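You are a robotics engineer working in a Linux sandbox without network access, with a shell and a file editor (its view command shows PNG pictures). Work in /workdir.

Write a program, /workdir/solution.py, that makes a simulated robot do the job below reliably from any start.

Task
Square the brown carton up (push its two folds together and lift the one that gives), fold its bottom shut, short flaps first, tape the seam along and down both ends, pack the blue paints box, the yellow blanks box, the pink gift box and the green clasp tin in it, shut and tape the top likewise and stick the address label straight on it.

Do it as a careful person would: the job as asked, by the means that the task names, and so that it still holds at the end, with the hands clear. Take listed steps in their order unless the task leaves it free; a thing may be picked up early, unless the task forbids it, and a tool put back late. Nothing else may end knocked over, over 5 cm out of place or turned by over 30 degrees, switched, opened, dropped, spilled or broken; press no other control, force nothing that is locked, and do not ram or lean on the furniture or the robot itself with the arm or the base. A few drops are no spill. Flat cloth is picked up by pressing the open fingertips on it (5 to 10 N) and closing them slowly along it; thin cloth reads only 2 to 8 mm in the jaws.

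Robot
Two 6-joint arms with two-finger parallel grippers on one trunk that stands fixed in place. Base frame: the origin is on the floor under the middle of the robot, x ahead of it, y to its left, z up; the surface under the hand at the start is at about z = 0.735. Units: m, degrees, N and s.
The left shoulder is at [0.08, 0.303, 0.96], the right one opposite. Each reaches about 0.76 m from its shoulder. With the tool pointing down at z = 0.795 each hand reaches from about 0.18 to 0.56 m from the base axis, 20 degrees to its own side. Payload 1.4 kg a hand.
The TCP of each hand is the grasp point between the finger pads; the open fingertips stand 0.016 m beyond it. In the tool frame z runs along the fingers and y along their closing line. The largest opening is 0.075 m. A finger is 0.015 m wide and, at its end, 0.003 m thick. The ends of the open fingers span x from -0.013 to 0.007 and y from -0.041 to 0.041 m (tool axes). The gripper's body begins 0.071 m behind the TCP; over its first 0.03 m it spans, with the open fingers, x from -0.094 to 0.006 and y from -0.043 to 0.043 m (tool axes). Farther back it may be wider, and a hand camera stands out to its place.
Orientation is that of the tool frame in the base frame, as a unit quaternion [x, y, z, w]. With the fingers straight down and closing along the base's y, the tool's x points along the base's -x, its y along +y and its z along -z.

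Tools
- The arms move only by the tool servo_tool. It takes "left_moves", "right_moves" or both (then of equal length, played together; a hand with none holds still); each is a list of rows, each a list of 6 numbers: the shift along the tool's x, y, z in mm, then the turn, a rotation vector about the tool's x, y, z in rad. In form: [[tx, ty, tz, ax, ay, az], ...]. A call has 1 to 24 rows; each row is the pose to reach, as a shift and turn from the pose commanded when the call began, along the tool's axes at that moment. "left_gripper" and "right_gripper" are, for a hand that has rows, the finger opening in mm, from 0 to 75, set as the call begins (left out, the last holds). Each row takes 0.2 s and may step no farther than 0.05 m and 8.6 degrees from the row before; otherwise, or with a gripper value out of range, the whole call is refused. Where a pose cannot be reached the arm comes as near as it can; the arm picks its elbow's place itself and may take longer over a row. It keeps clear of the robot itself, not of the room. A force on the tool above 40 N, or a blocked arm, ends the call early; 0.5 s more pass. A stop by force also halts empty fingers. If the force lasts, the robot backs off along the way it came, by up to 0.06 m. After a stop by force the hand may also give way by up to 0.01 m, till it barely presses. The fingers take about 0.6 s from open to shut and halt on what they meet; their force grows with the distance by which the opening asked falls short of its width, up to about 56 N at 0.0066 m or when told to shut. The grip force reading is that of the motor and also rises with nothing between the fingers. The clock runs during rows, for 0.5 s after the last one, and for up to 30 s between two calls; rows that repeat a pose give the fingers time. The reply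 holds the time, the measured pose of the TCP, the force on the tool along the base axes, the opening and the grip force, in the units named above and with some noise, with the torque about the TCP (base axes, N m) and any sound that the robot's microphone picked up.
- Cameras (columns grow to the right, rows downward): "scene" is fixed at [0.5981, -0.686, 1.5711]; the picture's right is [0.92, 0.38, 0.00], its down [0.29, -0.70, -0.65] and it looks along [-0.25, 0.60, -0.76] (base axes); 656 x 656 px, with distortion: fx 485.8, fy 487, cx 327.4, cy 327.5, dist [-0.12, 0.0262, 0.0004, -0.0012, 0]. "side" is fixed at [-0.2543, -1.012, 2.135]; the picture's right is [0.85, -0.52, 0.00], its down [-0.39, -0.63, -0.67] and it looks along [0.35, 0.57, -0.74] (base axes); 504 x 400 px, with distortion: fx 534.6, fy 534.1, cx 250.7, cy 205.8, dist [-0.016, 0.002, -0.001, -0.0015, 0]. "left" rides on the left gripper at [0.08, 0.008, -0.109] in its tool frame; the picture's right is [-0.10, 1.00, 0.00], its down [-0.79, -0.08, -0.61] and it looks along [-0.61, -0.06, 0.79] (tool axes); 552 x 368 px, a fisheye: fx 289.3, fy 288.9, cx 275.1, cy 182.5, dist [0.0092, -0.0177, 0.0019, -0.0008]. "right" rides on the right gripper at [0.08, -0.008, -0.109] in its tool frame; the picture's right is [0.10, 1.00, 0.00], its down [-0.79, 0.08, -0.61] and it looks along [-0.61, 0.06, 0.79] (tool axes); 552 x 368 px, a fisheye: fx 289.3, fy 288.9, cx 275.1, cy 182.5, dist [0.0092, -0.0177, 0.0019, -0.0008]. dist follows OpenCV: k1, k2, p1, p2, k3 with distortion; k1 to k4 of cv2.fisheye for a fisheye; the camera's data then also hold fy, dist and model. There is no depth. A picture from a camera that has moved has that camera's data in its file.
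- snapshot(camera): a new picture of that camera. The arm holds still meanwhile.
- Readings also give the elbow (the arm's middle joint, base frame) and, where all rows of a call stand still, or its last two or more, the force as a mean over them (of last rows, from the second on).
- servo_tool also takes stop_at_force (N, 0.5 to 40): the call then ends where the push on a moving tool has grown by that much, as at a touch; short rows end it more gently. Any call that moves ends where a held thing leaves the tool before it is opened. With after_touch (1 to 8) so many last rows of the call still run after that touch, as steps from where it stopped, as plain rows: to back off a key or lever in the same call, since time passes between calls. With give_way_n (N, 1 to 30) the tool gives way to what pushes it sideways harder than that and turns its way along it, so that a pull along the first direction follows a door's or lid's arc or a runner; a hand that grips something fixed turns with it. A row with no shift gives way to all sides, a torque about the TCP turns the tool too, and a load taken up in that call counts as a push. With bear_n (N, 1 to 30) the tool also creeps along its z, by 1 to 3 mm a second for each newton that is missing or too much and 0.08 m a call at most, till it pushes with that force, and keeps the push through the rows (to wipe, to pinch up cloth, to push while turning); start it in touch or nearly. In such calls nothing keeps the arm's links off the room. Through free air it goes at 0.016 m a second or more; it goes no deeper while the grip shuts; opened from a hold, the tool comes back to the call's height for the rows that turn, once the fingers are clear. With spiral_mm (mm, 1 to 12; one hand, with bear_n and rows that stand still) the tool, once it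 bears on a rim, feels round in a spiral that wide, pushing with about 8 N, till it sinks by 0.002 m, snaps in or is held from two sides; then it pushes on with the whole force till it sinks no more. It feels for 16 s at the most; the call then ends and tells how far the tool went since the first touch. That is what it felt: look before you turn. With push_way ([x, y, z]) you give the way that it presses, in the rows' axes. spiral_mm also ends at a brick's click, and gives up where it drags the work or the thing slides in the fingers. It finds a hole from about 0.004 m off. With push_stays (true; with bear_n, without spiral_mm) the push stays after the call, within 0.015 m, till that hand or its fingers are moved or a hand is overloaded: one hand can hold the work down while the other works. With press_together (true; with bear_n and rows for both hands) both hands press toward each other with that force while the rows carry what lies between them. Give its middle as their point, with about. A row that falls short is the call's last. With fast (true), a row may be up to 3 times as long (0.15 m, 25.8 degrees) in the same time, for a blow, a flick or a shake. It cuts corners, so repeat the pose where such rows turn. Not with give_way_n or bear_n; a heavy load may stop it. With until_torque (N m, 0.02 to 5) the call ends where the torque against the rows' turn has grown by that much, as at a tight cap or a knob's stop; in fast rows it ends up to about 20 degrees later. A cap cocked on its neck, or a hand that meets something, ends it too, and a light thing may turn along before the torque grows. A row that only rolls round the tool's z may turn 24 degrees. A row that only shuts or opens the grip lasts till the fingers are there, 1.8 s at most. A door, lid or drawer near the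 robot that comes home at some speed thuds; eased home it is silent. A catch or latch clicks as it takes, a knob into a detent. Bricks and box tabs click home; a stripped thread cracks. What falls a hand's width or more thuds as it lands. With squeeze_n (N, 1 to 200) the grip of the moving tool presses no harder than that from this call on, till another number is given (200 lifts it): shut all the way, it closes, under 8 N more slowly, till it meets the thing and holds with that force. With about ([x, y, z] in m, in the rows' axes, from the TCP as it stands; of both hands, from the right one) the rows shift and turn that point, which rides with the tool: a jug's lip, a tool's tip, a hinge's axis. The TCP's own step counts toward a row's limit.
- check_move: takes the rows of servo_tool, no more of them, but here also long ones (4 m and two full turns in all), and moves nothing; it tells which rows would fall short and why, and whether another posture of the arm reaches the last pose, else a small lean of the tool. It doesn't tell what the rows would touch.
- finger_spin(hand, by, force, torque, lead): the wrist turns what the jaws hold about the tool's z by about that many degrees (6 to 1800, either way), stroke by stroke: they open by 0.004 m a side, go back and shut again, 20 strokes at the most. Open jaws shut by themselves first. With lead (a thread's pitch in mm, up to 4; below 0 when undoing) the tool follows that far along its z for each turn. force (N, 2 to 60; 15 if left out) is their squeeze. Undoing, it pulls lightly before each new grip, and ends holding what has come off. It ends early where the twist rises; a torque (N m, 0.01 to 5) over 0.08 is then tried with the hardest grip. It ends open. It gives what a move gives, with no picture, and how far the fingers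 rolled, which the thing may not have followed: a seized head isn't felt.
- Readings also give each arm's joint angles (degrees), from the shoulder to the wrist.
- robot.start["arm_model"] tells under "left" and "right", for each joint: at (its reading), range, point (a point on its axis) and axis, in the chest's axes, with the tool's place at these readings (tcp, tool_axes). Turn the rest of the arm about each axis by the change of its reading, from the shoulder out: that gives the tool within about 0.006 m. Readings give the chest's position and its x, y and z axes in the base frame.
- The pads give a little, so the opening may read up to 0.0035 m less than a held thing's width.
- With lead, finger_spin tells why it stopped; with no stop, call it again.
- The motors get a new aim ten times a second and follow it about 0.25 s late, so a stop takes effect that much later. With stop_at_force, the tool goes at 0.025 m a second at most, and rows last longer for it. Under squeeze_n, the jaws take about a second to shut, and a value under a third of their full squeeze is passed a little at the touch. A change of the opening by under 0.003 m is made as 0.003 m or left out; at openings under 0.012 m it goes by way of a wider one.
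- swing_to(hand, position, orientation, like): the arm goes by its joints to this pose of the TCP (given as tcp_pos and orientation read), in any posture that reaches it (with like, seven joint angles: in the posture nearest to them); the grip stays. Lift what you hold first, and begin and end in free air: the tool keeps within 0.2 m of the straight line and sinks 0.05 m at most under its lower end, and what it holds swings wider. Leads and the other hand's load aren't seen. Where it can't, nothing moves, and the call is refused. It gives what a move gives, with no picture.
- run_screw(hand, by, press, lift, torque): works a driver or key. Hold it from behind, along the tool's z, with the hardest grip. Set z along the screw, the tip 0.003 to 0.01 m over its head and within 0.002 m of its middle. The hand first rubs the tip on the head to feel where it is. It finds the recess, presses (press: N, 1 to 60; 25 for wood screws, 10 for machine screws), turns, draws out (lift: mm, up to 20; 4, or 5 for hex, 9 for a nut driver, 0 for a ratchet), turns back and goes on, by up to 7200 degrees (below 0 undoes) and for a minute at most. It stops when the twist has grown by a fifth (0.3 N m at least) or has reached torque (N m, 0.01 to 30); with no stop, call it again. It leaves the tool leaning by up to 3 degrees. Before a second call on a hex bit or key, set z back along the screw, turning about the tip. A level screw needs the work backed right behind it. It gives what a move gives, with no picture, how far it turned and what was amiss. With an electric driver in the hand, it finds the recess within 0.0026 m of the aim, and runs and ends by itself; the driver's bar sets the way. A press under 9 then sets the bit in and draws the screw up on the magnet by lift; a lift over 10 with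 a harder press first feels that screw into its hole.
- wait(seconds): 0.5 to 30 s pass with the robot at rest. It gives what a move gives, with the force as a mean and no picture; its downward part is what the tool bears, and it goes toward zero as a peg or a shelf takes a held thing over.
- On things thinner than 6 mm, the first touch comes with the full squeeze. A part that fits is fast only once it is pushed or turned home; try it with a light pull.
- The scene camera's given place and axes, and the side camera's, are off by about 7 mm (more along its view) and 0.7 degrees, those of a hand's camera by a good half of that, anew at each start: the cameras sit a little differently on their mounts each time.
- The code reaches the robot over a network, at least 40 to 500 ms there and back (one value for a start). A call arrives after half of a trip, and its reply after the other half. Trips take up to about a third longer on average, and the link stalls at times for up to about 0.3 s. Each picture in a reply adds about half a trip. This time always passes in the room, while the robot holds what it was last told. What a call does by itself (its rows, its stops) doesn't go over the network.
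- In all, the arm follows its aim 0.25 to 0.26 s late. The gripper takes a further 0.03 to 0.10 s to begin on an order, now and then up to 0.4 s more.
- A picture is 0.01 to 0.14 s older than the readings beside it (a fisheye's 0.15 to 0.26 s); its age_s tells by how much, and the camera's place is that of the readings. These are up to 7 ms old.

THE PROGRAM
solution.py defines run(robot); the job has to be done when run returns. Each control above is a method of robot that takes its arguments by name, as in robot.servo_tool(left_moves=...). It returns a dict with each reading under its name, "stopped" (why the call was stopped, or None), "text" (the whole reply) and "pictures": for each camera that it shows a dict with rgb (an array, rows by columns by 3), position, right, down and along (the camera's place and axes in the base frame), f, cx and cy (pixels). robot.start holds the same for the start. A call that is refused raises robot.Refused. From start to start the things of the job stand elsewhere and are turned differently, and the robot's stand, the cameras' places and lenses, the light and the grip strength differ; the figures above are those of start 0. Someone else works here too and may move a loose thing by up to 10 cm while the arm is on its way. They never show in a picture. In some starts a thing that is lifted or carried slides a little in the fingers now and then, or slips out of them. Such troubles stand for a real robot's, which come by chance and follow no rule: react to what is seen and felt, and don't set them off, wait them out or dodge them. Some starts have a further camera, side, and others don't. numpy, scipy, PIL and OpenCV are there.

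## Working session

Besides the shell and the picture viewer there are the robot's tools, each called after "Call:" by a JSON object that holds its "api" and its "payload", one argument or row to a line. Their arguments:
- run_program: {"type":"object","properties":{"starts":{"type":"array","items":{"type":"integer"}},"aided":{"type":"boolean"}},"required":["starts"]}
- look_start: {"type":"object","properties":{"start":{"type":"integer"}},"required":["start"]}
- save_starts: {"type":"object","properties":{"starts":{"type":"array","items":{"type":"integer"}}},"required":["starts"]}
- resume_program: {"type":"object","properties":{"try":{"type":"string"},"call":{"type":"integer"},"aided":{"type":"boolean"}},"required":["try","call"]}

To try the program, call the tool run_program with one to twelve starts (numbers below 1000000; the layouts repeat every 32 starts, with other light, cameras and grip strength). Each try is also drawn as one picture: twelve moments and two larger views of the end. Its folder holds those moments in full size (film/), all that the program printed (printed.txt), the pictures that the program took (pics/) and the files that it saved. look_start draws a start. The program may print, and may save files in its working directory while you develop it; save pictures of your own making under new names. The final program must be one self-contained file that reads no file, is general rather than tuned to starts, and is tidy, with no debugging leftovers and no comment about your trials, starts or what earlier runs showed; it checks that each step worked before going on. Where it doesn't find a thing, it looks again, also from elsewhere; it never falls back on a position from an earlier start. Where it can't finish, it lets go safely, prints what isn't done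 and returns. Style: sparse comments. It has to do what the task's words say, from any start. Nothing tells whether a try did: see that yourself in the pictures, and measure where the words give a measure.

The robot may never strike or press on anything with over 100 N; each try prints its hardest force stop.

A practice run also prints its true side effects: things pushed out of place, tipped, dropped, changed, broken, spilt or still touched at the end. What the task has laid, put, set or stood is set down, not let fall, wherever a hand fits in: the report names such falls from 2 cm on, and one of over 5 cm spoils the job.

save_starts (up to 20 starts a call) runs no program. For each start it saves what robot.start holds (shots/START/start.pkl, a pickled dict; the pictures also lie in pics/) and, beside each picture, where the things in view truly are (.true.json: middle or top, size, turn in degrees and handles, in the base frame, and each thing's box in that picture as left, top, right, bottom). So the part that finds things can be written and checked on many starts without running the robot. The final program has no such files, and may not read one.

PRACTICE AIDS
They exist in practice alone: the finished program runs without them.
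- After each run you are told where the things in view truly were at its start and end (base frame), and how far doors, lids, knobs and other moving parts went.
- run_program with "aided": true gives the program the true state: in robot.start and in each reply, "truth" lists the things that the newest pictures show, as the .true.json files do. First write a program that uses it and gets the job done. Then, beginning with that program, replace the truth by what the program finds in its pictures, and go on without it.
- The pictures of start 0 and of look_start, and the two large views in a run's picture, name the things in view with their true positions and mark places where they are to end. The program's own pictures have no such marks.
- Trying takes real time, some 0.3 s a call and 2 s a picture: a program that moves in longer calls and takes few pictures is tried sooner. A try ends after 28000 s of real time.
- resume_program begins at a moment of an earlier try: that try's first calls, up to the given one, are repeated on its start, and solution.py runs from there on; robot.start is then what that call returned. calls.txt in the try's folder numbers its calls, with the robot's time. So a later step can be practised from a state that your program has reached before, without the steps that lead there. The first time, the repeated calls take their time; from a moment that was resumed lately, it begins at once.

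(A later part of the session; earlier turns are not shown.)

```bash
cd /workdir; cat dev/see.py dev/geo.py dev/kin.py
```

```text
from rig import *

# Hue, its tolerance and the saturations at which a tint begins to count and counts fully, against the table's grey.
TINTS = {'card': (58, 13, 0.18, 0.31), 'tape': (62, 12, 0.48, 0.66), 'roll': (58, 16, 0.07, 0.2), 'red': (11, 13, 0.12, 0.3), 'pink': (-14, 13, 0.08, 0.2),
         'yellow': (81, 9, 0.2, 0.4), 'green': (140, 15, 0.23, 0.36), 'blue': (212, 25, 0.06, 0.14)}


def ramp(x, low, high):
    return np.clip((x - low) / (high - low), 0, 1)


def units(v):
    return v / (np.linalg.norm(v, axis=-1, keepdims=True) + 1e-12)


def grid(xs, ys, z=0.0):
    return np.stack(np.broadcast_arrays(np.asarray(xs)[:, None], np.asarray(ys)[None], z), -1).astype(float)


def sample(image, uv):
    places = np.asarray(uv, np.float32).reshape(-1, 2)
    padded = np.resize(places, (len(places) // 1000 + 1, 1000, 2))
    values = cv2.remap(image, padded, None, cv2.INTER_LINEAR, borderMode=cv2.BORDER_REPLICATE)
    return values.reshape(-1, *image.shape[2:])[:len(places)].reshape(uv.shape[:-1] + image.shape[2:])


def behind(eye, P, balls):
    """Which of the points these spheres hide from the eye."""
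    centres, hidden = balls[:, :3] - eye, [np.zeros(0, bool)]
    for first in range(0, len(P), 4000):
        rays = P[first:first + 4000] - eye
        along = units(rays) @ centres.T
        reached = np.clip(along, 0, np.linalg.norm(rays, axis=1, keepdims=True))
        hidden.append(((centres ** 2).sum(1) + reached * (reached - 2 * along) < balls[:, 3] ** 2).any(1))
    return np.concatenate(hidden)


class Picture(View):
    """A view with its colours told against the table's, and the spheres of the robot that may hide things in it."""

    def __init__(self, data, T, blind, cast=None):
        super().__init__(data)
        self.T, self.blind, self.maps = T, blind, {}
        smooth = cv2.GaussianBlur(self.rgb.astype(np.float32), (0, 0), 0.7) + 4
        chroma, grey = -np.diff(np.log(smooth), axis=2), smooth.mean(2)
        table = grid(np.linspace(0.3, 0.75, 40), np.linspace(-0.55, 0.5, 80), TABLE).reshape(-1, 3)
        uv = self.pixel(table[self.shows(table)])
        tints, greys = sample(chroma, uv), sample(grey, uv)
        self.cast = vec(0.03, 0.03) if cast is None else cast
        for radius in (0.16, 0.08, 0.05, 0.035, 0.035) if cast is None else (0.035,):
            plain = (np.abs(tints - self.cast).max(1) < radius) & (greys > 70)
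            if cast is None and plain.any():
                self.cast = np.median(tints[plain], 0)
        self.grey = grey / (np.median(greys[plain]) if plain.sum() > 20 else 160)
        self.chroma = chroma - self.cast.astype(np.float32)
        self.colour = np.dstack([grey, -2 * np.diff(smooth, axis=2)])

    def tint(self, name):
        if name not in self.maps:
            a, b = self.chroma[..., 0], self.chroma[..., 1]
            strength = np.hypot(a, b)
            if name in TINTS:
                hue, off, low, high = TINTS[name]
                match = ramp(np.abs(wrap(np.degrees(np.arctan2(b, a)) - hue)), off + 4, off - 4) * ramp(strength, low, high)
                match *= ramp(self.grey, 0.15, 0.3)
            else:
                low, high = {'white': (0.7, 1.35), 'dark': (0.7, 0.5), 'table': (0.4, 0.6)}[name]
                match = ramp(self.grey, low, high) * ramp(strength, *{'table': (0.1, 0.05)}.get(name, (0.35, 0.2)))
            self.maps[name] = match.astype(np.float32)
        return self.maps[name]

    def shows(self, P):
        eye, uv = self.T[:3, 3], self.pixel(P)
        framed = (units(P - eye) @ self.T[:3, 2] > 0.3) & (uv > 3).all(1) & (uv < (self.w - 4, self.h - 4)).all(1)
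        return framed & ~behind(eye, P, self.blind)


def polygon(corners, size=16):
    return np.array(list(corners) + [corners[-1]] * (size - len(corners)), float)


def prism(tint, rim, low, high):
    rim = np.asarray(rim, float)
    sides = [[(*a, low), (*b, low), (*b, high), (*a, high)] for a, b in zip(rim, np.roll(rim, -1, 0))]
    return [(tint, face) for face in sides + [[(*p, z) for p in rim] for z in (low, high)]]


def oblong(x0, x1, y0, y1):
    return [(x0, y0), (x1, y0), (x1, y1), (x0, y1)]


def circle(x, y, r):
    return [(x + 1.013 * r * np.cos(a), y + 1.013 * r * np.sin(a)) for a in np.arange(16) * np.pi / 8]


def planar(x, z=TABLE):
    return frame((x[0], x[1], z), rz(x[2]))


class Shape:
    """Convex faces with their tints; corners(x) places them by parameters that begin with x, y and yaw."""

    def __init__(self, faces, corners=None):
        size = max(len(face) for _, face in faces)
        self.tints = np.array([tint for tint, _ in faces])
        self.faces = np.array([polygon(face, size) for _, face in faces])
        self.corners = corners or (lambda x: at(planar(x), self.faces))

    def posed(self, pose):
        return Shape(list(zip(self.tints, self.faces)), lambda x: at(pose(x), self.faces))


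class Outline:
    """Points on those edges of a shape that a picture should show."""

    def __init__(self, pic, shape, x, gap=4):
        self.pic, faces, eye = pic, shape.corners(x), pic.T[:3, 3]
        edges = np.roll(faces, -1, 1) - faces
        middles, normals = faces.mean(1), units(np.cross(edges[:, 0], edges[:, 1]))
        inward = np.cross(normals[:, None], edges)
        pitch = np.linalg.norm(middles.mean(0) - eye) / pic.f[0]
        lengths = np.linalg.norm(edges, axis=2)
        counts = np.ceil(lengths / max(gap * pitch, lengths.sum() / 900)).astype(int).ravel()
        index = np.repeat(np.arange(counts.size), counts)
        share = ((np.arange(len(index)) - (np.cumsum(counts) - counts)[index] + 0.5) / counts[index])[:, None]
        f, k = np.divmod(index, faces.shape[1])
        P = faces[f, k] + share * edges[f, k]
        out = units(np.cross(edges[f, k], P - eye))
        out *= np.sign((out * (P - middles[f])).sum(1, keepdims=True)) * np.linalg.norm(P - eye, axis=1, keepdims=True) / pic.f[0]

        def first(Q):
            depth = ((middles - eye) * normals).sum(1) / ((Q - eye) @ normals.T + 1e-12)
            hits = eye + depth.T[..., None] * (Q - eye)
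            within = (hits @ inward.transpose(0, 2, 1) - (faces * inward).sum(2)[:, None] > -1e-12).all(2).T
            depth = np.where(within & (depth > 0), depth, np.inf)
            return np.where(depth.min(1) < np.inf, depth.argmin(1), -1), depth.min(1)

        (inner, _), (outer, depth) = first(P - 1.5 * out), first(P + 1.5 * out)
        alike = (outer >= 0) & (shape.tints[outer] == shape.tints[f])
        bent = np.abs((normals[outer] * normals[f]).sum(1)) < 0.8
        keep = (inner == f) & (depth > 0.985) & (~alike | bent)
        self.whole = (keep & ~alike).sum()
        keep &= pic.shows(P) & pic.shows(P + 3 * out)
        self.f, self.k, self.share, self.alike = f[keep], k[keep], share[keep], alike[keep]
        self.tints, self.P = shape.tints[self.f], P[keep]
        self.uv = pic.pixel(self.P)
        along = pic.pixel(self.P + 1e-3 * units(edges[f, k][keep])) - self.uv
        self.normal = units(along[:, ::-1] * (1, -1))
        self.normal *= np.sign(((pic.pixel(self.P + out[keep]) - self.uv) * self.normal).sum(1, keepdims=True))

    def pixels(self, faces):
        a, b = faces[self.f, self.k], faces[self.f, (self.k + 1) % faces.shape[1]]
        return self.pic.pixel(a + self.share * (b - a))

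    def evidence(self, uv):
        found = np.zeros(uv.shape[:-1], np.float32)
        for tint in set(self.tints):
            found[self.tints == tint] = sample(self.pic.tint(tint), uv[self.tints == tint])
        return found

    def measure(self, reach):
        """How many pixels outside each point the picture's edge lies, and whether one was found."""
        steps = np.arange(-reach - 2.5, reach + 2.6, 0.5)
        line = self.uv[:, None] + self.normal[:, None] * steps[:, None]
        colour, tint = sample(self.pic.colour, line), self.evidence(line)
        before, after = colour[:, 2:-8] + colour[:, 4:-6], colour[:, 6:-4] + colour[:, 8:-2]
        step = np.linalg.norm(before - after, axis=2)
        contrast = step / np.maximum(before[..., 0], after[..., 0]).clip(120)
        gate = tint[:, :-10] * np.where(self.alike[:, None], tint[:, 10:], 1 - 0.75 * tint[:, 10:])
        peak = (step > np.roll(step, 1, 1)) & (step >= np.roll(step, -1, 1))
        peak[:, [0, -1]] = False
        steps = steps[5:-5]
        score = peak * gate * np.minimum(contrast, 0.25) * (1 - 0.4 * (steps / reach) ** 2)
        i, best = np.arange(len(line)), score.argmax(1).clip(1, len(steps) - 2)
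        a, b, c = (step[i, best + d] for d in (-1, 0, 1))
        offset = steps[best] + np.clip(0.25 * (a - c) / np.minimum(a - 2 * b + c, -1e-6), -0.25, 0.25)
        return offset, (score[i, best] > 0.045) & (~self.alike | (reach < 4))


def seek(pics, shape, x, shift, turns):
    """The best of all shifts and these turns of a shape, by its tint inside its outline and the lack of it outside."""
    moves = grid(*[np.linspace(-shift, shift, 1 + 2 * min(9, int(shift / 0.004 + 1)))] * 2).reshape(-1, 3)
    best = (-np.inf, x)
    for yaw in turns:
        trial, score = np.r_[x[:2], x[2] + yaw, x[3:]], np.zeros(len(moves))
        for pic in pics:
            edge = Outline(pic, shape, trial)
            if len(edge.P):
                spacing = max(1.0, shift / 18 * pic.f[0] / np.linalg.norm(edge.P.mean(0) - pic.T[:3, 3]))
                uv = pic.pixel(edge.P[:, None] + moves)
                for d in (1.3 * spacing, 3 * spacing + 1):
                    across = d * edge.normal[:, None]
                    score += (edge.evidence(uv - across) - edge.evidence(uv + across))[~edge.alike].sum(0)
        best = max(best, (score.max(), np.r_[trial[:2] + moves[score.argmax(), :2], trial[2:]]), key=lambda b: b[0])
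    return best[1]


def likeness(pic, shape, x):
    """How much of a shape's outline has its tint inside and not outside."""
    edge = Outline(pic, shape, x)
    inside, outside = (edge.evidence(edge.uv + d * edge.normal)[~edge.alike] for d in (-2, 3))
    return (inside - outside - 0.35).sum()


class Fit:
    """A shape's parameters drawn onto the edges in pictures; support is the share of its outline that they bear out."""

    def __init__(self, pics, shape, x, spread, reaches=(6, 4, 3, 2.5), prior=None):
        x, spread = np.array(x, float), np.array(spread, float)
        prior, free = x.copy() if prior is None else prior, np.nonzero(spread)[0]
        for reach in reaches:
            nudged = [shape.corners(x + 1e-3 * spread[i] * (np.arange(len(x)) == i)) for i in free]
            parts, whole = [], 1
            for pic in pics:
                edge = Outline(pic, shape, x)
                slopes = np.array([((edge.pixels(c) - edge.uv) * edge.normal).sum(1) * 1e3 for c in nudged]).T
                parts.append((slopes, *edge.measure(reach), ~edge.alike))
                whole += edge.whole
            slopes, offset, found, rim = (np.concatenate(p) for p in zip(*parts))
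            step, lag = np.zeros(len(free)), (prior - x)[free] / spread[free]
            for scale in np.geomspace(reach, max(0.6, reach / 5), 8):
                weight = 0.5 * found / (1 + ((offset - slopes @ step) / scale) ** 2)
                self.sureness = slopes.T * weight @ slopes
                step = np.linalg.solve(self.sureness + np.eye(len(free)), slopes.T * weight @ offset + lag)
            x[free] += step * spread[free]
        self.x, self.sureness = x, self.sureness / np.outer(spread[free], spread[free])
        self.count = int((found & rim & (np.abs(offset - slopes @ step) < 1.5)).sum())
        self.support, self.shown = self.count / max(rim.sum(), 12), rim.sum() / whole
import math
import numpy as np
import cv2
from scipy.spatial.transform import Rotation as Rot


def vec(*a):
    return np.array(a, float)


def unit(v):
    return np.asarray(v, float) / np.linalg.norm(v)


def frame(p=(0, 0, 0), R=None):
    T = np.eye(4)
    T[:3, 3] = p
    if R is not None:
        T[:3, :3] = R
    return T


def turn(axis, deg):
    return cv2.Rodrigues(unit(axis) * np.radians(deg))[0]


def rx(deg):
    c, s = math.cos(math.radians(deg)), math.sin(math.radians(deg))
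    return np.array([(1, 0, 0), (0, c, -s), (0, s, c)])


def ry(deg):
    c, s = math.cos(math.radians(deg)), math.sin(math.radians(deg))
    return np.array([(c, 0, s), (0, 1, 0), (-s, 0, c)])


def rz(deg):
    c, s = math.cos(math.radians(deg)), math.sin(math.radians(deg))
    return np.array([(c, -s, 0), (s, c, 0), (0, 0, 1)])


def inv(T):
    return frame(-T[:3, :3].T @ T[:3, 3], T[:3, :3].T)


def at(T, p):
    return np.asarray(p, float) @ T[:3, :3].T + T[:3, 3]


def rotvec(R):
    return Rot.from_matrix(R).as_rotvec()


def twist(x):
    return frame(x[:3], cv2.Rodrigues(np.array(x[3:6], float))[0])


def shifted(T, d):
    return frame(T[:3, 3] + d, T[:3, :3])


def blend(A, B, s):
    w = rotvec(A[:3, :3].T @ B[:3, :3])
    return frame(A[:3, 3] * (1 - s) + B[:3, 3] * s, A[:3, :3] @ Rot.from_rotvec(w * s).as_matrix())


def apart(A, B):
    return np.linalg.norm(A[:3, 3] - B[:3, 3]), np.degrees(np.linalg.norm(rotvec(A[:3, :3].T @ B[:3, :3])))


def wrap(deg, period=360):
    return (deg + period / 2) % period - period / 2


def heading(v):
    return np.degrees(np.arctan2(v[1], v[0]))


DOWN = np.diag([-1.0, 1.0, -1.0])


def down(yaw=0, pitch=0, roll=0):
    """Fingers down, leaned forward by pitch towards the heading yaw, then rolled."""
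    return rz(yaw) @ ry(-pitch) @ DOWN @ rz(roll)


class View:
    """One picture with its lens and pose."""

    def __init__(self, pic):
        self.rgb = np.ascontiguousarray(pic['rgb'])
        axes = np.column_stack([pic['right'], pic['down'], pic['along']])
        self.T = frame(pic['position'], Rot.from_matrix(axes).as_matrix())
        self.f = vec(pic['f'], pic.get('fy', pic['f']))
        self.c = vec(pic['cx'], pic['cy'])
        self.k = np.array(pic.get('dist', np.zeros(5)), float)
        self.fisheye = pic.get('model') == 'fisheye'
        self.h, self.w = self.rgb.shape[:2]

    def lens(self, P):
        k = self.k
        if self.fisheye:
            r = np.hypot(P[..., 0], P[..., 1]) + 1e-12
            t = np.arctan2(r, P[..., 2])
            u = np.minimum(t, 1.4) ** 2
            s = t * (1 + u * (k[0] + u * (k[1] + u * (k[2] + u * k[3])))) / r
            return P[..., :2] * s[..., None] * self.f + self.c
        z = np.maximum(P[..., 2], 1e-3)
        x, y = P[..., 0] / z, P[..., 1] / z
        u = np.minimum(x * x + y * y, 1.5)
        s = 1 + u * (k[0] + u * (k[1] + u * k[4]))
        xd = x * s + 2 * k[2] * x * y + k[3] * (u + 2 * x * x)
        yd = y * s + k[2] * (u + 2 * y * y) + 2 * k[3] * x * y
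        return np.stack([xd, yd], -1) * self.f + self.c

    def pixel(self, P, T=None):
        return self.lens(at(inv(self.T if T is None else T), P))

    def local_ray(self, uv):
        uv = np.asarray(uv, float)
        m = (uv - self.c) / self.f
        for _ in range(12):
            if self.fisheye:
                t = np.linalg.norm(m, axis=-1, keepdims=True) + 1e-12
                d = np.concatenate([m * np.sin(t) / t, np.cos(t)], -1)
            else:
                d = np.concatenate([m, np.ones_like(m[..., :1])], -1)
            m = m + (uv - self.lens(d)) / self.f
        return d / np.linalg.norm(d, axis=-1, keepdims=True)

    def ray(self, uv):
        return self.local_ray(uv) @ self.T[:3, :3].T

    def ground(self, uv, z):
        d = self.ray(uv)
        return self.T[:3, 3] + d * ((z - self.T[2, 3]) / np.minimum(d[..., 2], -1e-3))[..., None]
from geo import *

UPPER, FORE, CRANK, NECK = 0.264, 0.2522, 13.76, 0.074
WRIST = vec(-0.044, 0, -0.1664)
LOW, HIGH = vec(-140, -86, 4, -86, -86, -116), vec(140, 116, 173, 86, 86, 116)


def forward(side, q):
    """Tool pose and the six joint axes (point, direction) for the angles heading, shoulder, elbow, pitch, yaw, roll."""
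    base = vec(0.06, 0.3 * side, 0.96)
    H = rz(q[0])
    n = H[:, 1]
    shoulder = base + 0.02 * H[:, 0]
    elbow = shoulder + UPPER * (H @ ry(q[1]))[:, 2]
    knuckle = elbow + FORE * (H @ ry(q[1] + q[2] - CRANK))[:, 2]
    N = H @ ry(q[1] + q[2] + q[3])
    wrist = knuckle + NECK * N[:, 2]
    R = N @ rx(-q[4]) @ rz(q[5])
    points = np.array([base, shoulder, elbow, knuckle, wrist, wrist])
    axes = np.array([(0, 0, 1), n, n, n, -N[:, 0], R[:, 2]])
    return frame(wrist - R @ WRIST, R), points, axes


def inverse(side, T):
    """Joint angles for a tool pose and how many degrees they stay off their ends (negative: out of reach)."""
    w = at(T, WRIST) - vec(0.06, 0.3 * side, 0.96)
    h = heading(w)
    H = rz(h)
    R, w = H.T @ T[:3, :3], H.T @ w
    pitch = np.degrees(np.arctan2(R[0, 2], R[2, 2])) % 360
    pitch -= 360 * (pitch > 300)
    yaw = np.degrees(np.arcsin(np.clip(R[1, 2], -1, 1)))
    roll = np.degrees(np.arctan2(R[1, 0], R[1, 1]))
    a, b = w[0] - 0.02 - NECK * np.sin(np.radians(pitch)), w[2] - NECK * np.cos(np.radians(pitch))
    c = (a * a + b * b - UPPER ** 2 - FORE ** 2) / (2 * UPPER * FORE)
    bend = np.arccos(np.clip(c, -1, 1))
    shoulder = np.degrees(np.arctan2(a, b) - np.arctan2(FORE * np.sin(bend), UPPER + FORE * np.cos(bend)))
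    elbow = np.degrees(bend) + CRANK
    q = vec(h, shoulder, elbow, pitch - shoulder - elbow, yaw, roll)
    room = min((q - LOW).min(), (HIGH - q).min(), (0.96 - c) * 150)
    return q, room


def joints_of(side, read):
    return vec(-side * read[0], read[1], read[3], read[4], side * (read[5] - 90), -side * read[6])


def jacobian(side, q, point=None):
    T, P, A = forward(side, q)
    return np.hstack([np.cross(A, (T[:3, 3] if point is None else point) - P), A]).T
```

```bash
cd /workdir; cat tools/ed.py; cat tools/lg.sh; ls tools; cat tools/dry.py | head -120; cat tools/oracle_more.py
```

```text
import re,sys
def sub(path,old,new,count=1):
    p='/workdir/dev/'+path; s=open(p).read()
    assert s.count(old)>=1, (path,old)
    assert count!=1 or s.count(old)==1, ('many',path,old)
    open(p,'w').write(s.replace(old,new))
def redef(path,name,new):
    """replace a method (4-space indent) or function by name"""
    p='/workdir/dev/'+path; s=open(p).read()
    ind='    ' if re.search(r'^    def %s\('%name,s,re.M) else ''
    m=re.search(r'^%sdef %s\(.*?(?=^\n+(?:%s(?:def |@)|class |def |[A-Z#])|\Z)'%(ind,name,ind),s,re.M|re.S)
    assert m,name
    open(p,'w').write(s[:m.start()]+new.strip('\n')+'\n'+s[m.end():])
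#!/bin/bash
# lg.sh RUN [from-pattern] [width]
f=$(ls -d /workdir/runs/${1}*/ | head -1)log.txt
sed -n "/${2:-.}/,\$p" $f | grep -v "^  File\|^    \|^$\|^Traceback\|^rig.Fail\|^During" | sed -E 's/ (bwk|lw|rw|lbf|rbf)=[0-9.]+//g; s/np.float64//g; s/  +/ /g; s/\. / /g; s/\.\]/]/g; s/\[ /[/g; s/ t90//' | awk '/out of reach/{if(++k>2)next} !/out of reach/{k=0} {print}' | cut -c1-${3:-190} | head -${4:-90}
dry.py
ed.py
last.sh
layouts.py
lg.sh
log.sh
maps.py
mont.py
oracle_more.py
plan_test.py
rect.py
show.sh
tru.py
"""kinematic dry run with ideal tracking and an oracle for the eyes: dry.py module Class 'statements' [layouts]"""
import sys,os,importlib; sys.path.insert(0,'/workdir/dev'); os.makedirs('/tmp/dry',exist_ok=True); os.chdir('/tmp/dry')
from vt import *
import harness,traceback
M=importlib.import_module(sys.argv[1]); globals().update({k:v for k,v in vars(M).items() if not k.startswith('__')})
LAY=pickle.load(open('/workdir/dev/layouts.pkl','rb'))
class Dry:
    class Refused(Exception): pass
    def __init__(s,n): s.start=start(n); s.n=0; s.rows=0; s.w={}; s.low={}
    def reading(s):
        r=dict(stopped=None,text='heard: rip, snap')
        for a in s.g.arms:
            q=a.aim; T=forward(a.side,q)[0]; n=a.name
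            r.update({n+'_tcp_pos':T[:3,3],n+'_orientation':Rot.from_matrix(T[:3,:3]).as_quat(),n+'_joint angles':[-a.side*q[0],q[1],0,q[2],q[3],90+a.side*q[4],-a.side*q[5]],n+'_grip_width':s.w.get(n,.07),n+'_ft_force':(0,0,0)})
        return r
    def servo_tool(s,**k):
        s.n+=1; s.rows+=2.5+max(len(k.get(n+'_moves',())) for n in ('left','right'))
        who='/'.join([x.name for x in traceback.extract_stack() if x.name not in ('<module>','attempt','send','move','travel','settle','bear','grip','servo_tool','call','<genexpr>','<listcomp>')][-1:])
        for a in s.g.arms:
            if a.name+'_gripper' in k: s.w[a.name]=max(k[a.name+'_gripper']/1000,s.g.expect)
            if a.name+'_moves' in k:
                b=a.balls(); fixed=[x for n in ('wall','board','label') for x in s.g.space[n]]
                for what,gap,lim in (('fixed',clearance(fixed,b),0.004),('trunk',clearance(Space().boxes(),b),-.012),('arm',arm_gap(b,s.g.other(a).balls()),-.01),('room',a.room(a.goal)/1000,-.001)):
                    if gap<lim: key=f'{who}:{a.name[0]}:{what}'; s.low[key]=min(s.low.get(key,1),round(gap*1000))
        return s.reading()
    def wait(s,**k): return s.reading()
    def peek(s): return ''
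    def gun(s,*a): return ''
class Oracle(getattr(M,sys.argv[2])):
    expect=.002
    def look(s,name): return None
    def refit(s,name,pics,x,shift): return x
    def note_down(s,name,x,*a): return True
    def search(s,*a): pass
    def check_on(s,*a): pass
    def withdraw(s,arms): s.robot.low['FAIL '+' '.join(traceback.format_exc().split('\n')[-2].split()[1:])+'@'+'/'.join(f.name for f in traceback.extract_tb(sys.exc_info()[2])[1:3])]=1
    def take(s,arm,name,hold):
        s.expect=M.GRIP_WIDTH[name]-.001
        try: super().take(arm,name,hold)
        finally: s.expect=.002
    def watch(s,shape,x,*a,**k): return np.array(x,float)
    def see_tube(s):
        x=np.r_[s.seen['flat'],0,M.OPEN]; s.space['flat']=carton_bulk(tube(x),OPEN,OPEN); s.stand_aside(filling(s.space['flat'])[:,:3],s.arms); return x
    def __getattr__(s,n): raise AttributeError(n)
exec(open('/workdir/tools/oracle_more.py').read())
for n in map(int,sys.argv[4:]) if sys.argv[4:] else range(32):
    d=Dry(n); g=d.g=Oracle(d); seen,space,g.near,g.right,g.left=LAY[n]; g.seen=dict(seen); g.space.update(space); t=time.time(); err=''
    for a in g.arms: a.error=a.error*0; a.aim=vec(0,-12,101,78,0,0)
    for a in g.arms: a.note(d.reading()); a.rebase()
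    try: exec(sys.argv[3])
    except Exception: err=traceback.format_exc()[-(700 if sys.argv[4:] else 0):] if sys.argv[4:] else 'EXC '+traceback.format_exc().split('\n')[-2]+'@'+'/'.join(f.name for f in traceback.extract_tb(sys.exc_info()[2])[2:5])
    print(n,'%ds/%ds'%(d.rows*.2,time.time()-t),*[f'{k}={v}' for k,v in d.low.items()],err,flush=True)
def _tube(s):
    x=np.r_[s.seen['flat'],0 if getattr(s.__dict__.get('robot'),'raised',0) else -88,M.OPEN]; s.robot.raised=1
    s.space['flat']=carton_bulk(tube(x),OPEN,OPEN); s.stand_aside(filling(s.space['flat'])[:,:3],s.arms); return x
Oracle.see_tube=_tube
def _flaps(s):
    s.stand_aside(filling(s.space['carton'])[:,:3],s.arms); return s.box
Oracle.see_flaps=_flaps
def _posture(s):
    k=s.robot.__dict__.setdefault('posture',[180,-90,0]); roll=k.pop(0); x=np.r_[s.box[:2,3],heading(s.box[:3,0])]
    if roll==-90: x[:2]+=(rz(x[2])@vec(0,-.006,0))[:2]
    s.stand_aside(filling(s.space['carton'])[:,:3],s.arms)
    s.place_carton(planar(x)@frame(M.POSTURES[roll]*UP,rx(roll)),OPEN,SHUT); return roll,x
Oracle.see_posture=_posture
Oracle.push_folds=lambda s,C:s.bear({a:-2*UP for a in s.arms})
Arm.pressing=property(lambda a:a.push*2)
_plain=Oracle.peer
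Arm.touch=property(lambda a:at(a.pose,a.contact)+(a.push*(1,1,0)*.004 if a.held=='gun' and np.linalg.norm(a.push)>3 else 0))
```

```bash
cd /workdir; ls runs/064_start58 runs/064_start58/snaps | tr '\n' ' '; grep -n "carton\b" runs/064_start58/log.txt | cut -c1-150 | head -60
```

```text
runs/064_start58: calls.txt ck film film.png fits log.txt pics printed.txt snaps solution.py trace.txt  runs/064_start58/snaps: 0293_scene.pkl 0293_scene.png 0306_scene.pkl 0306_scene.png 0320_scene.pkl 0320_scene.png 0332_scene.pkl 0332_scene.png 0334_scene.pkl 0334_scene.png 0335_scene.pkl 0335_scene.png 0341_right.pkl 0341_right.png 0351_right.pkl 0351_right.png 0361_right.pkl 0361_right.png 0368_scene.pkl 0368_scene.png 0408_right.pkl 0408_right.png 0410_scene.pkl 0410_scene.png 0411_scene.pkl 0411_scene.png 0412_scene.pkl 0412_scene.png 0428_scene.pkl 0428_scene.png 0444_scene.pkl 0444_scene.png 0445_scene.pkl 0445_scene.png 0446_scene.pkl 0446_scene.png 0450_left.pkl 0450_left.png 0457_scene.pkl 0457_scene.png 0470_scene.pkl 0470_scene.png 0473_left.pkl 0473_left.png 0479_scene.pkl 0479_scene.png 0492_scene.pkl 0492_scene.png 0496_left.pkl 0496_left.png 0503_scene.pkl 0503_scene.png 0517_scene.pkl 0517_scene.png 0520_right.pkl 0520_right.png 0526_scene.pkl 0526_scene.png 0539_scene.pkl 0539_scene.png 0540_scene.pkl 0540_scene.png 0556_scene.pkl 0556_scene.png 0558_scene.pkl 0558_scene.png 0559_scene.pkl 0559_scene.png 0560_scene.pkl 0560_scene.png 0584_scene.pkl 0584_scene.png 0601_right.pkl 0601_right.png 0608_scene.pkl 0608_scene.png 0654_right.pkl 0654_right.png 0656_scene.pkl 0656_scene.png 0657_scene.pkl 0657_scene.png 0658_scene.pkl 0658_scene.png 0671_scene.pkl 0671_scene.png 0685_scene.pkl 0685_scene.png 0697_scene.pkl 0697_scene.png 0699_scene.pkl 0699_scene.png 0700_scene.pkl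 0700_scene.png 0707_right.pkl 0707_right.png 0714_scene.pkl 0714_scene.png 0756_right.pkl 0756_right.png 0760_scene.pkl 0760_scene.png 0761_scene.pkl 0761_scene.png 0764_right.pkl 0764_right.png 0780_right.pkl 0780_right.png 0781_scene.pkl 0781_scene.png 0782_scene.pkl 0782_scene.png 0785_left.pkl 0785_left.png 0796_scene.pkl 0796_scene.png 1:293 carton [ 0.434 -0.007] [114.   0.  90.  90.  89.  89.] 0.94/137 shown 0.99 | C[0.502, 0.024, 0.861] y115 t90 bbfk=90.5 bwk=90.4 fbf=90.5 lbf=93 
4:306 carton [0.431 0.001] [43.  0. 90. 90. 89. 89.] 0.90/121 shown 0.99 | C[0.481, -0.054, 0.861] y44 t90 bbfk=90.4 bwk=90.4 fbf=90.4 lbf=92.6 lw=89.
7:320 carton [0.432 0.   ] [-45.   1.  90.  90.  89.  89.] 0.89/136 shown 0.99 | C[0.375, -0.053, 0.861] y-44 t90 bbfk=90.4 bwk=90.4 fbf=90.4 lbf=92.5
10:332 carton [0.431 0.001] [-67.   1.  90.  90.  89.  89.] 0.79/68 shown 0.70 | C[0.357, -0.029, 0.861] y-67 t90 bbfk=90.3 bwk=90.4 fbf=90.4 lbf=92.5
12:335 carton [0.431 0.   ] [113.   0.  90.  90.  86.  86.] 0.94/130 shown 0.99 | C[0.357, -0.029, 0.861] y-67 t90 bbfk=90.3 fbf=90.4 lbf=92.5 lw=89.6
42:368 carton [ 0.433 -0.003] [113.   1.  90.  90.  86.  86.] 0.92/119 shown 0.92 | C[0.36, -0.031, 0.861] y-67 t90 bbfk=90.3 bwk=90.4 fbf=90.4 lbf=92
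64:411 carton [0.428 0.015] [114.   1.  90.  90.  87.  86.] 0.96/136 shown 0.99 | C[0.355, -0.016, 0.861] y-65 t90 bbfk=90 bwk=90.4 fbf=90.3 lbf=92.4 
66:##### turning the carton upright
68:412 carton [0.428 0.015] [114.   0.   0.  -0.   0.   0.] 0.93/133 shown 0.99 | C[0.355, -0.016, 0.861] y-65 t90 bbfk=90 bwk=90.4 fbf=90.3 lbf=92.4 
73:428 carton [ 0.428 -0.001] [98.  0.  0. -1.  1. -2.] 0.97/155 shown 0.99 | C[0.427, -0.002, 0.89] y-82 t180 bbfk=90 fbf=90.3 lbf=90.6 lw=89.6 rbf=9
78:444 carton [ 0.44  -0.005] [113.   0.   1.   0.   1.   0.] 0.92/144 shown 0.99 | C[0.508, 0.026, 0.787] y-66 t90 bbfk=90 bwk=90.4 lbf=89.9 lw=89.6 
79:== checkpoint 444 turning the carton upright
81:445 carton [ 0.44  -0.005] [113.  -0.   1.   0.   1.   0.] 0.90/139 shown 0.99 | C[0.508, 0.026, 0.787] y-66 t90 bwk=90.4 lbf=89.9 lw=89.6 rw=89.6
84:457 carton [ 0.44  -0.005] [113.  -0.   1.   0.   1.   0.] 0.93/142 shown 0.99 | C[0.508, 0.026, 0.787] y-66 t90 bwk=90.4 lbf=89.9 lw=89.6 rbf=89.9
91:479 carton [ 0.44  -0.005] [113.  -1.   1.   0.   1.   0.] 0.90/138 shown 0.99 | C[0.508, 0.026, 0.788] y-66 t90 fbf=90.2 lbf=89.9 lw=89.6
98:503 carton [ 0.44  -0.005] [113.  -0.   1.   0.   1.   0.] 0.91/140 shown 0.99 | C[0.508, 0.026, 0.787] y-66 t90 bbfk=90 fbf=90.2 lbf=89.9 lw=89.6
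105:526 carton [ 0.444 -0.003] [113.  -0.   1.   1.   1.   0.] 0.86/117 shown 0.99 | C[0.513, 0.027, 0.787] y-67 t90 bbfk=90 bwk=90.4 lw=89.6 rbf=89.9
112:539 carton [ 0.444 -0.004] [113.  -0.   1.   1.   1.   0.] 0.89/88 shown 0.72 | C[0.513, 0.027, 0.787] y-67 t90 bbfk=90 bwk=90.4 fbf=90.2 lbf=89.9
113:540 carton [ 0.444 -0.004] [113.  -1.   1.  -6.   1.   0.] 0.89/92 shown 0.73 | C[0.513, 0.027, 0.787] y-67 t90 bwk=90.4 fbf=90.2 lbf=89.9 lw=89.6
119:556 carton [ 0.448 -0.004] [112.  -2.  94.  62.  -1.   0.] 0.87/59 shown 0.59 | C[0.513, 0.027, 0.787] y-67 t90 bbfk=90 bwk=90.4 fbf=90.1 lbf=89.8
121:559 carton [ 0.445 -0.004] [113.  -0.  93.  65.  -1.   0.] 0.91/124 shown 0.99 | C[0.513, 0.027, 0.787] y-67 t90 bwk=90.4 lbf=89.8 ltf=93.4 lw=89.
122:560 carton [ 0.445 -0.004] [113.  -0.  92.  67.  -0.   0.] 0.89/113 shown 0.99 | C[0.513, 0.027, 0.787] y-67 t90 bwk=90.4 lbf=89.8 ltf=93.4 lw=89.
129:584 carton [0.445 0.   ] [114.  -1.  90.  90.  90.  25.] 0.94/82 shown 0.67 | C[0.512, 0.033, 0.787] y-65 t90 bbfk=90 btfk=90.3 bwk=90.4 fbf=90 ft
138:608 carton [ 0.444 -0.   ] [114.  -0.  90.  90.  90.  90.] 0.95/101 shown 0.89 | C[0.512, 0.033, 0.787] y-65 t90 bbfk=90 btfk=90.3 bwk=90.4 fbf=90
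162:657 carton [0.444 0.   ] [114.  -0.  90.  90.  88.  89.] 0.96/113 shown 0.99 | C[0.511, 0.033, 0.787] y-65 t90 bbfk=90 btfk=90.2 bwk=90.4 ftf=90.2
164:658 carton [0.444 0.   ] [114.  -0.  90.  90.  88.  89.] 0.96/113 shown 0.99 | C[0.511, 0.033, 0.787] y-65 t90 btfk=90.2 bwk=90.4 ftf=90.2 lbf=89.
167:671 carton [0.433 0.005] [42.  0. 90. 90. 88. 89.] 0.88/104 shown 0.99 | C[0.483, -0.051, 0.787] y-137 t90 bbfk=90 btfk=90.1 bwk=90.4 fbf=90 ftf=9
170:685 carton [0.428 0.005] [-44.  -0.  90.  90.  88.  89.] 0.90/100 shown 0.93 | C[0.374, -0.05, 0.787] y137 t90 bbfk=90 btfk=90 bwk=90.4 fbf=90 ftf
173:697 carton [0.427 0.002] [-66.   1.  90.  90.  88.  89.] 0.83/71 shown 0.72 | C[0.354, -0.03, 0.788] y114 t90 bbfk=89.9 btfk=90 bwk=90.4 fbf=89.9 
175:700 carton [0.426 0.001] [114.  -0.  90.  90.  86.  86.] 0.96/113 shown 0.99 | C[0.354, -0.03, 0.788] y114 t90 btfk=90 bwk=90.4 ftf=90.1 lbf=89.7 
179:714 carton [0.427 0.001] [114.  -0.  90.  90.  86.  86.] 0.97/103 shown 0.89 | C[0.354, -0.03, 0.787] y114 t90 bbfk=90 btfk=90.2 bwk=90.4 fbf=90 f
203:761 carton [0.427 0.001] [114.  -0.  90.  90.  86.  86.] 0.96/113 shown 0.99 | C[0.354, -0.03, 0.787] y114 t90 btfk=90.3 bwk=90.4 ftf=90.3 lbf=89.
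211:781 carton [0.426 0.001] [114.  -0.  90.  90.  86.  86.] 0.95/112 shown 0.99 | C[0.354, -0.03, 0.787] y114 t90 bbfk=90 btfk=90.3 bwk=90.4 fbf=90 f
215:796 carton [0.427 0.001] [114.  -0.  90.  90.  86.  86.] 0.95/112 shown 0.99 | C[0.354, -0.03, 0.787] y114 t90 bbfk=90 btfk=90.3 fbf=90 ftf=90.3 l
```

```bash
cd /workdir; cat tools/mont.py | head -30; cat dev/vt.py; S=runs/064_start58/snaps; python3 tools/mont.py /tmp/m.png $S/0335_scene.png $S/0411_scene.png $S/0657_scene.png $S/0761_scene.png $S/0479_scene.png $S/0503_scene.png $S/0526_scene.png $S/0559_scene.png -c 4 -s 2.2 -r 230 200 430 400
```

```text
import sys, cv2, numpy as np
def montage(files, out, cols=4, scale=1.0, crop=None, labels=None):
    ims=[]
    for i,f in enumerate(files):
        im=cv2.imread(f) if isinstance(f,str) else f
        if im is None: continue
        if crop: im=im[crop[1]:crop[3],crop[0]:crop[2]]
        im=cv2.resize(im,None,fx=scale,fy=scale,interpolation=cv2.INTER_CUBIC if scale>1 else cv2.INTER_AREA)
        lab = labels[i] if labels else (f[-28:] if isinstance(f,str) else str(i))
        cv2.putText(im,lab,(3,12),cv2.FONT_HERSHEY_SIMPLEX,0.4,(0,255,255),1)
        ims.append(im)
    h=max(i.shape[0] for i in ims); w=max(i.shape[1] for i in ims)
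    rows=(len(ims)+cols-1)//cols
    M=np.zeros((rows*h,cols*w,3),np.uint8)
    for k,im in enumerate(ims):
        r,c=divmod(k,cols); M[r*h:r*h+im.shape[0],c*w:c*w+im.shape[1]]=im
    cv2.imwrite(out,M)
if __name__=='__main__':
    import argparse
    a=argparse.ArgumentParser(); a.add_argument('out'); a.add_argument('files',nargs='+'); a.add_argument('-c',type=int,default=4); a.add_argument('-s',type=float,default=1.0); a.add_argument('-r',type=int,nargs=4,default=None)
    x=a.parse_args(); montage(x.files,x.out,x.c,x.s,x.r)
"""offline vision helpers"""
from eyes import *
from dbg import start,truth,canvas,dots,mont,text,line
import pickle,time
np.set_printoptions(precision=3,suppress=True,linewidth=200)
def blind(st,own=None,cal=None):
    out=[]
    for n,s in (('left',1),('right',-1)):
        a=Arm(n,s,st)
        if n==own: out.append(placed(a.read,hand_balls(a.width)[:30])+(0,0,0,.002)); continue
        P=forward(s,a.aim)[1]
        out+= [a.shape()(a.aim)+(0,0,0,.018),np.c_[np.linspace(P[0],P[2],8),np.full(8,.05)]]
    out.append(np.c_[grid((-.04,.05),np.linspace(-.36,.36,13),.92).reshape(-1,3),np.full(26,.075)]); out.append(np.array([(0,0,z,.05) for z in np.arange(1,1.7,.05)]))
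    return np.vstack(out)
def pic(st,c): return Picture(st['pictures'][c],View(st['pictures'][c]).T,blind(st,c))
def show(p,shape,x,im=None,s=2,col=None):
    im=canvas(p,s) if im is None else im
    e=Outline(p,shape,x)
    if len(e.P):
        off,ok=e.measure(2.5)
        dots(im,e.uv[ok],col or (0,255,0),s); dots(im,e.uv[~ok],(0,0,255),s)
    return im
def crop(im,p,P,r,s=2):
    u,v=(p.pixel(np.array(P,float))*s).astype(int); r=int(r*s)
    return cv2.getRectSubPix(im,(2*r,2*r),(float(u),float(v)))
NAMES={'blue':'blue paints box','yellow':'yellow blanks box','pink':'pink gift box','green':'green clasp tin','gun':'red tape gun','label':'address label'}
def true_x(T,k):
    if k=='flat':
        t=T.get('brown carton back wall')
        if not t: return None
        a=vec(*t['axis']); c=vec(*t['centre'])+.075*np.cross(a,(0,0,1)); return vec(c[0],c[1],heading(-a))
    t=T.get(NAMES[k])
    if t and k=='gun': return vec(*(vec(*t['centre'])+rz(t['yaw'])@vec(.037,.0094,0))[:2],t['yaw'])
    return None if not t else vec(*t['centre'][:2],t['yaw']+90*(k=='label'))
def true_pic(st,c,T):
    p=pic(st,c); faces=[]
    for k in ('blue','yellow','pink','green','flat','label'):
        x=true_x(T,k)
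        if x is not None:
            S=SHAPES[k]; n=1 if k=='label' else 99
            faces+=list(zip(S.tints[:n],S.corners(x)[:n]))
    S=Shape(faces); M=frame((.45,.1,TABLE))
    D=lambda x:M@frame((x[0],x[1],x[3]),rz(x[2])@rx(x[4])@ry(x[5]))@inv(M)
    S=S.posed(D); x=seek([p],S,np.zeros(6),.04,(-1.5,0,1.5)); f=Fit([p],S,x,(.03,.03,2,.015,1,1),(8,6,4,3,2.5,2.5))
    p.T=inv(D(f.x))@p.T; p.fit=f
    return p
```

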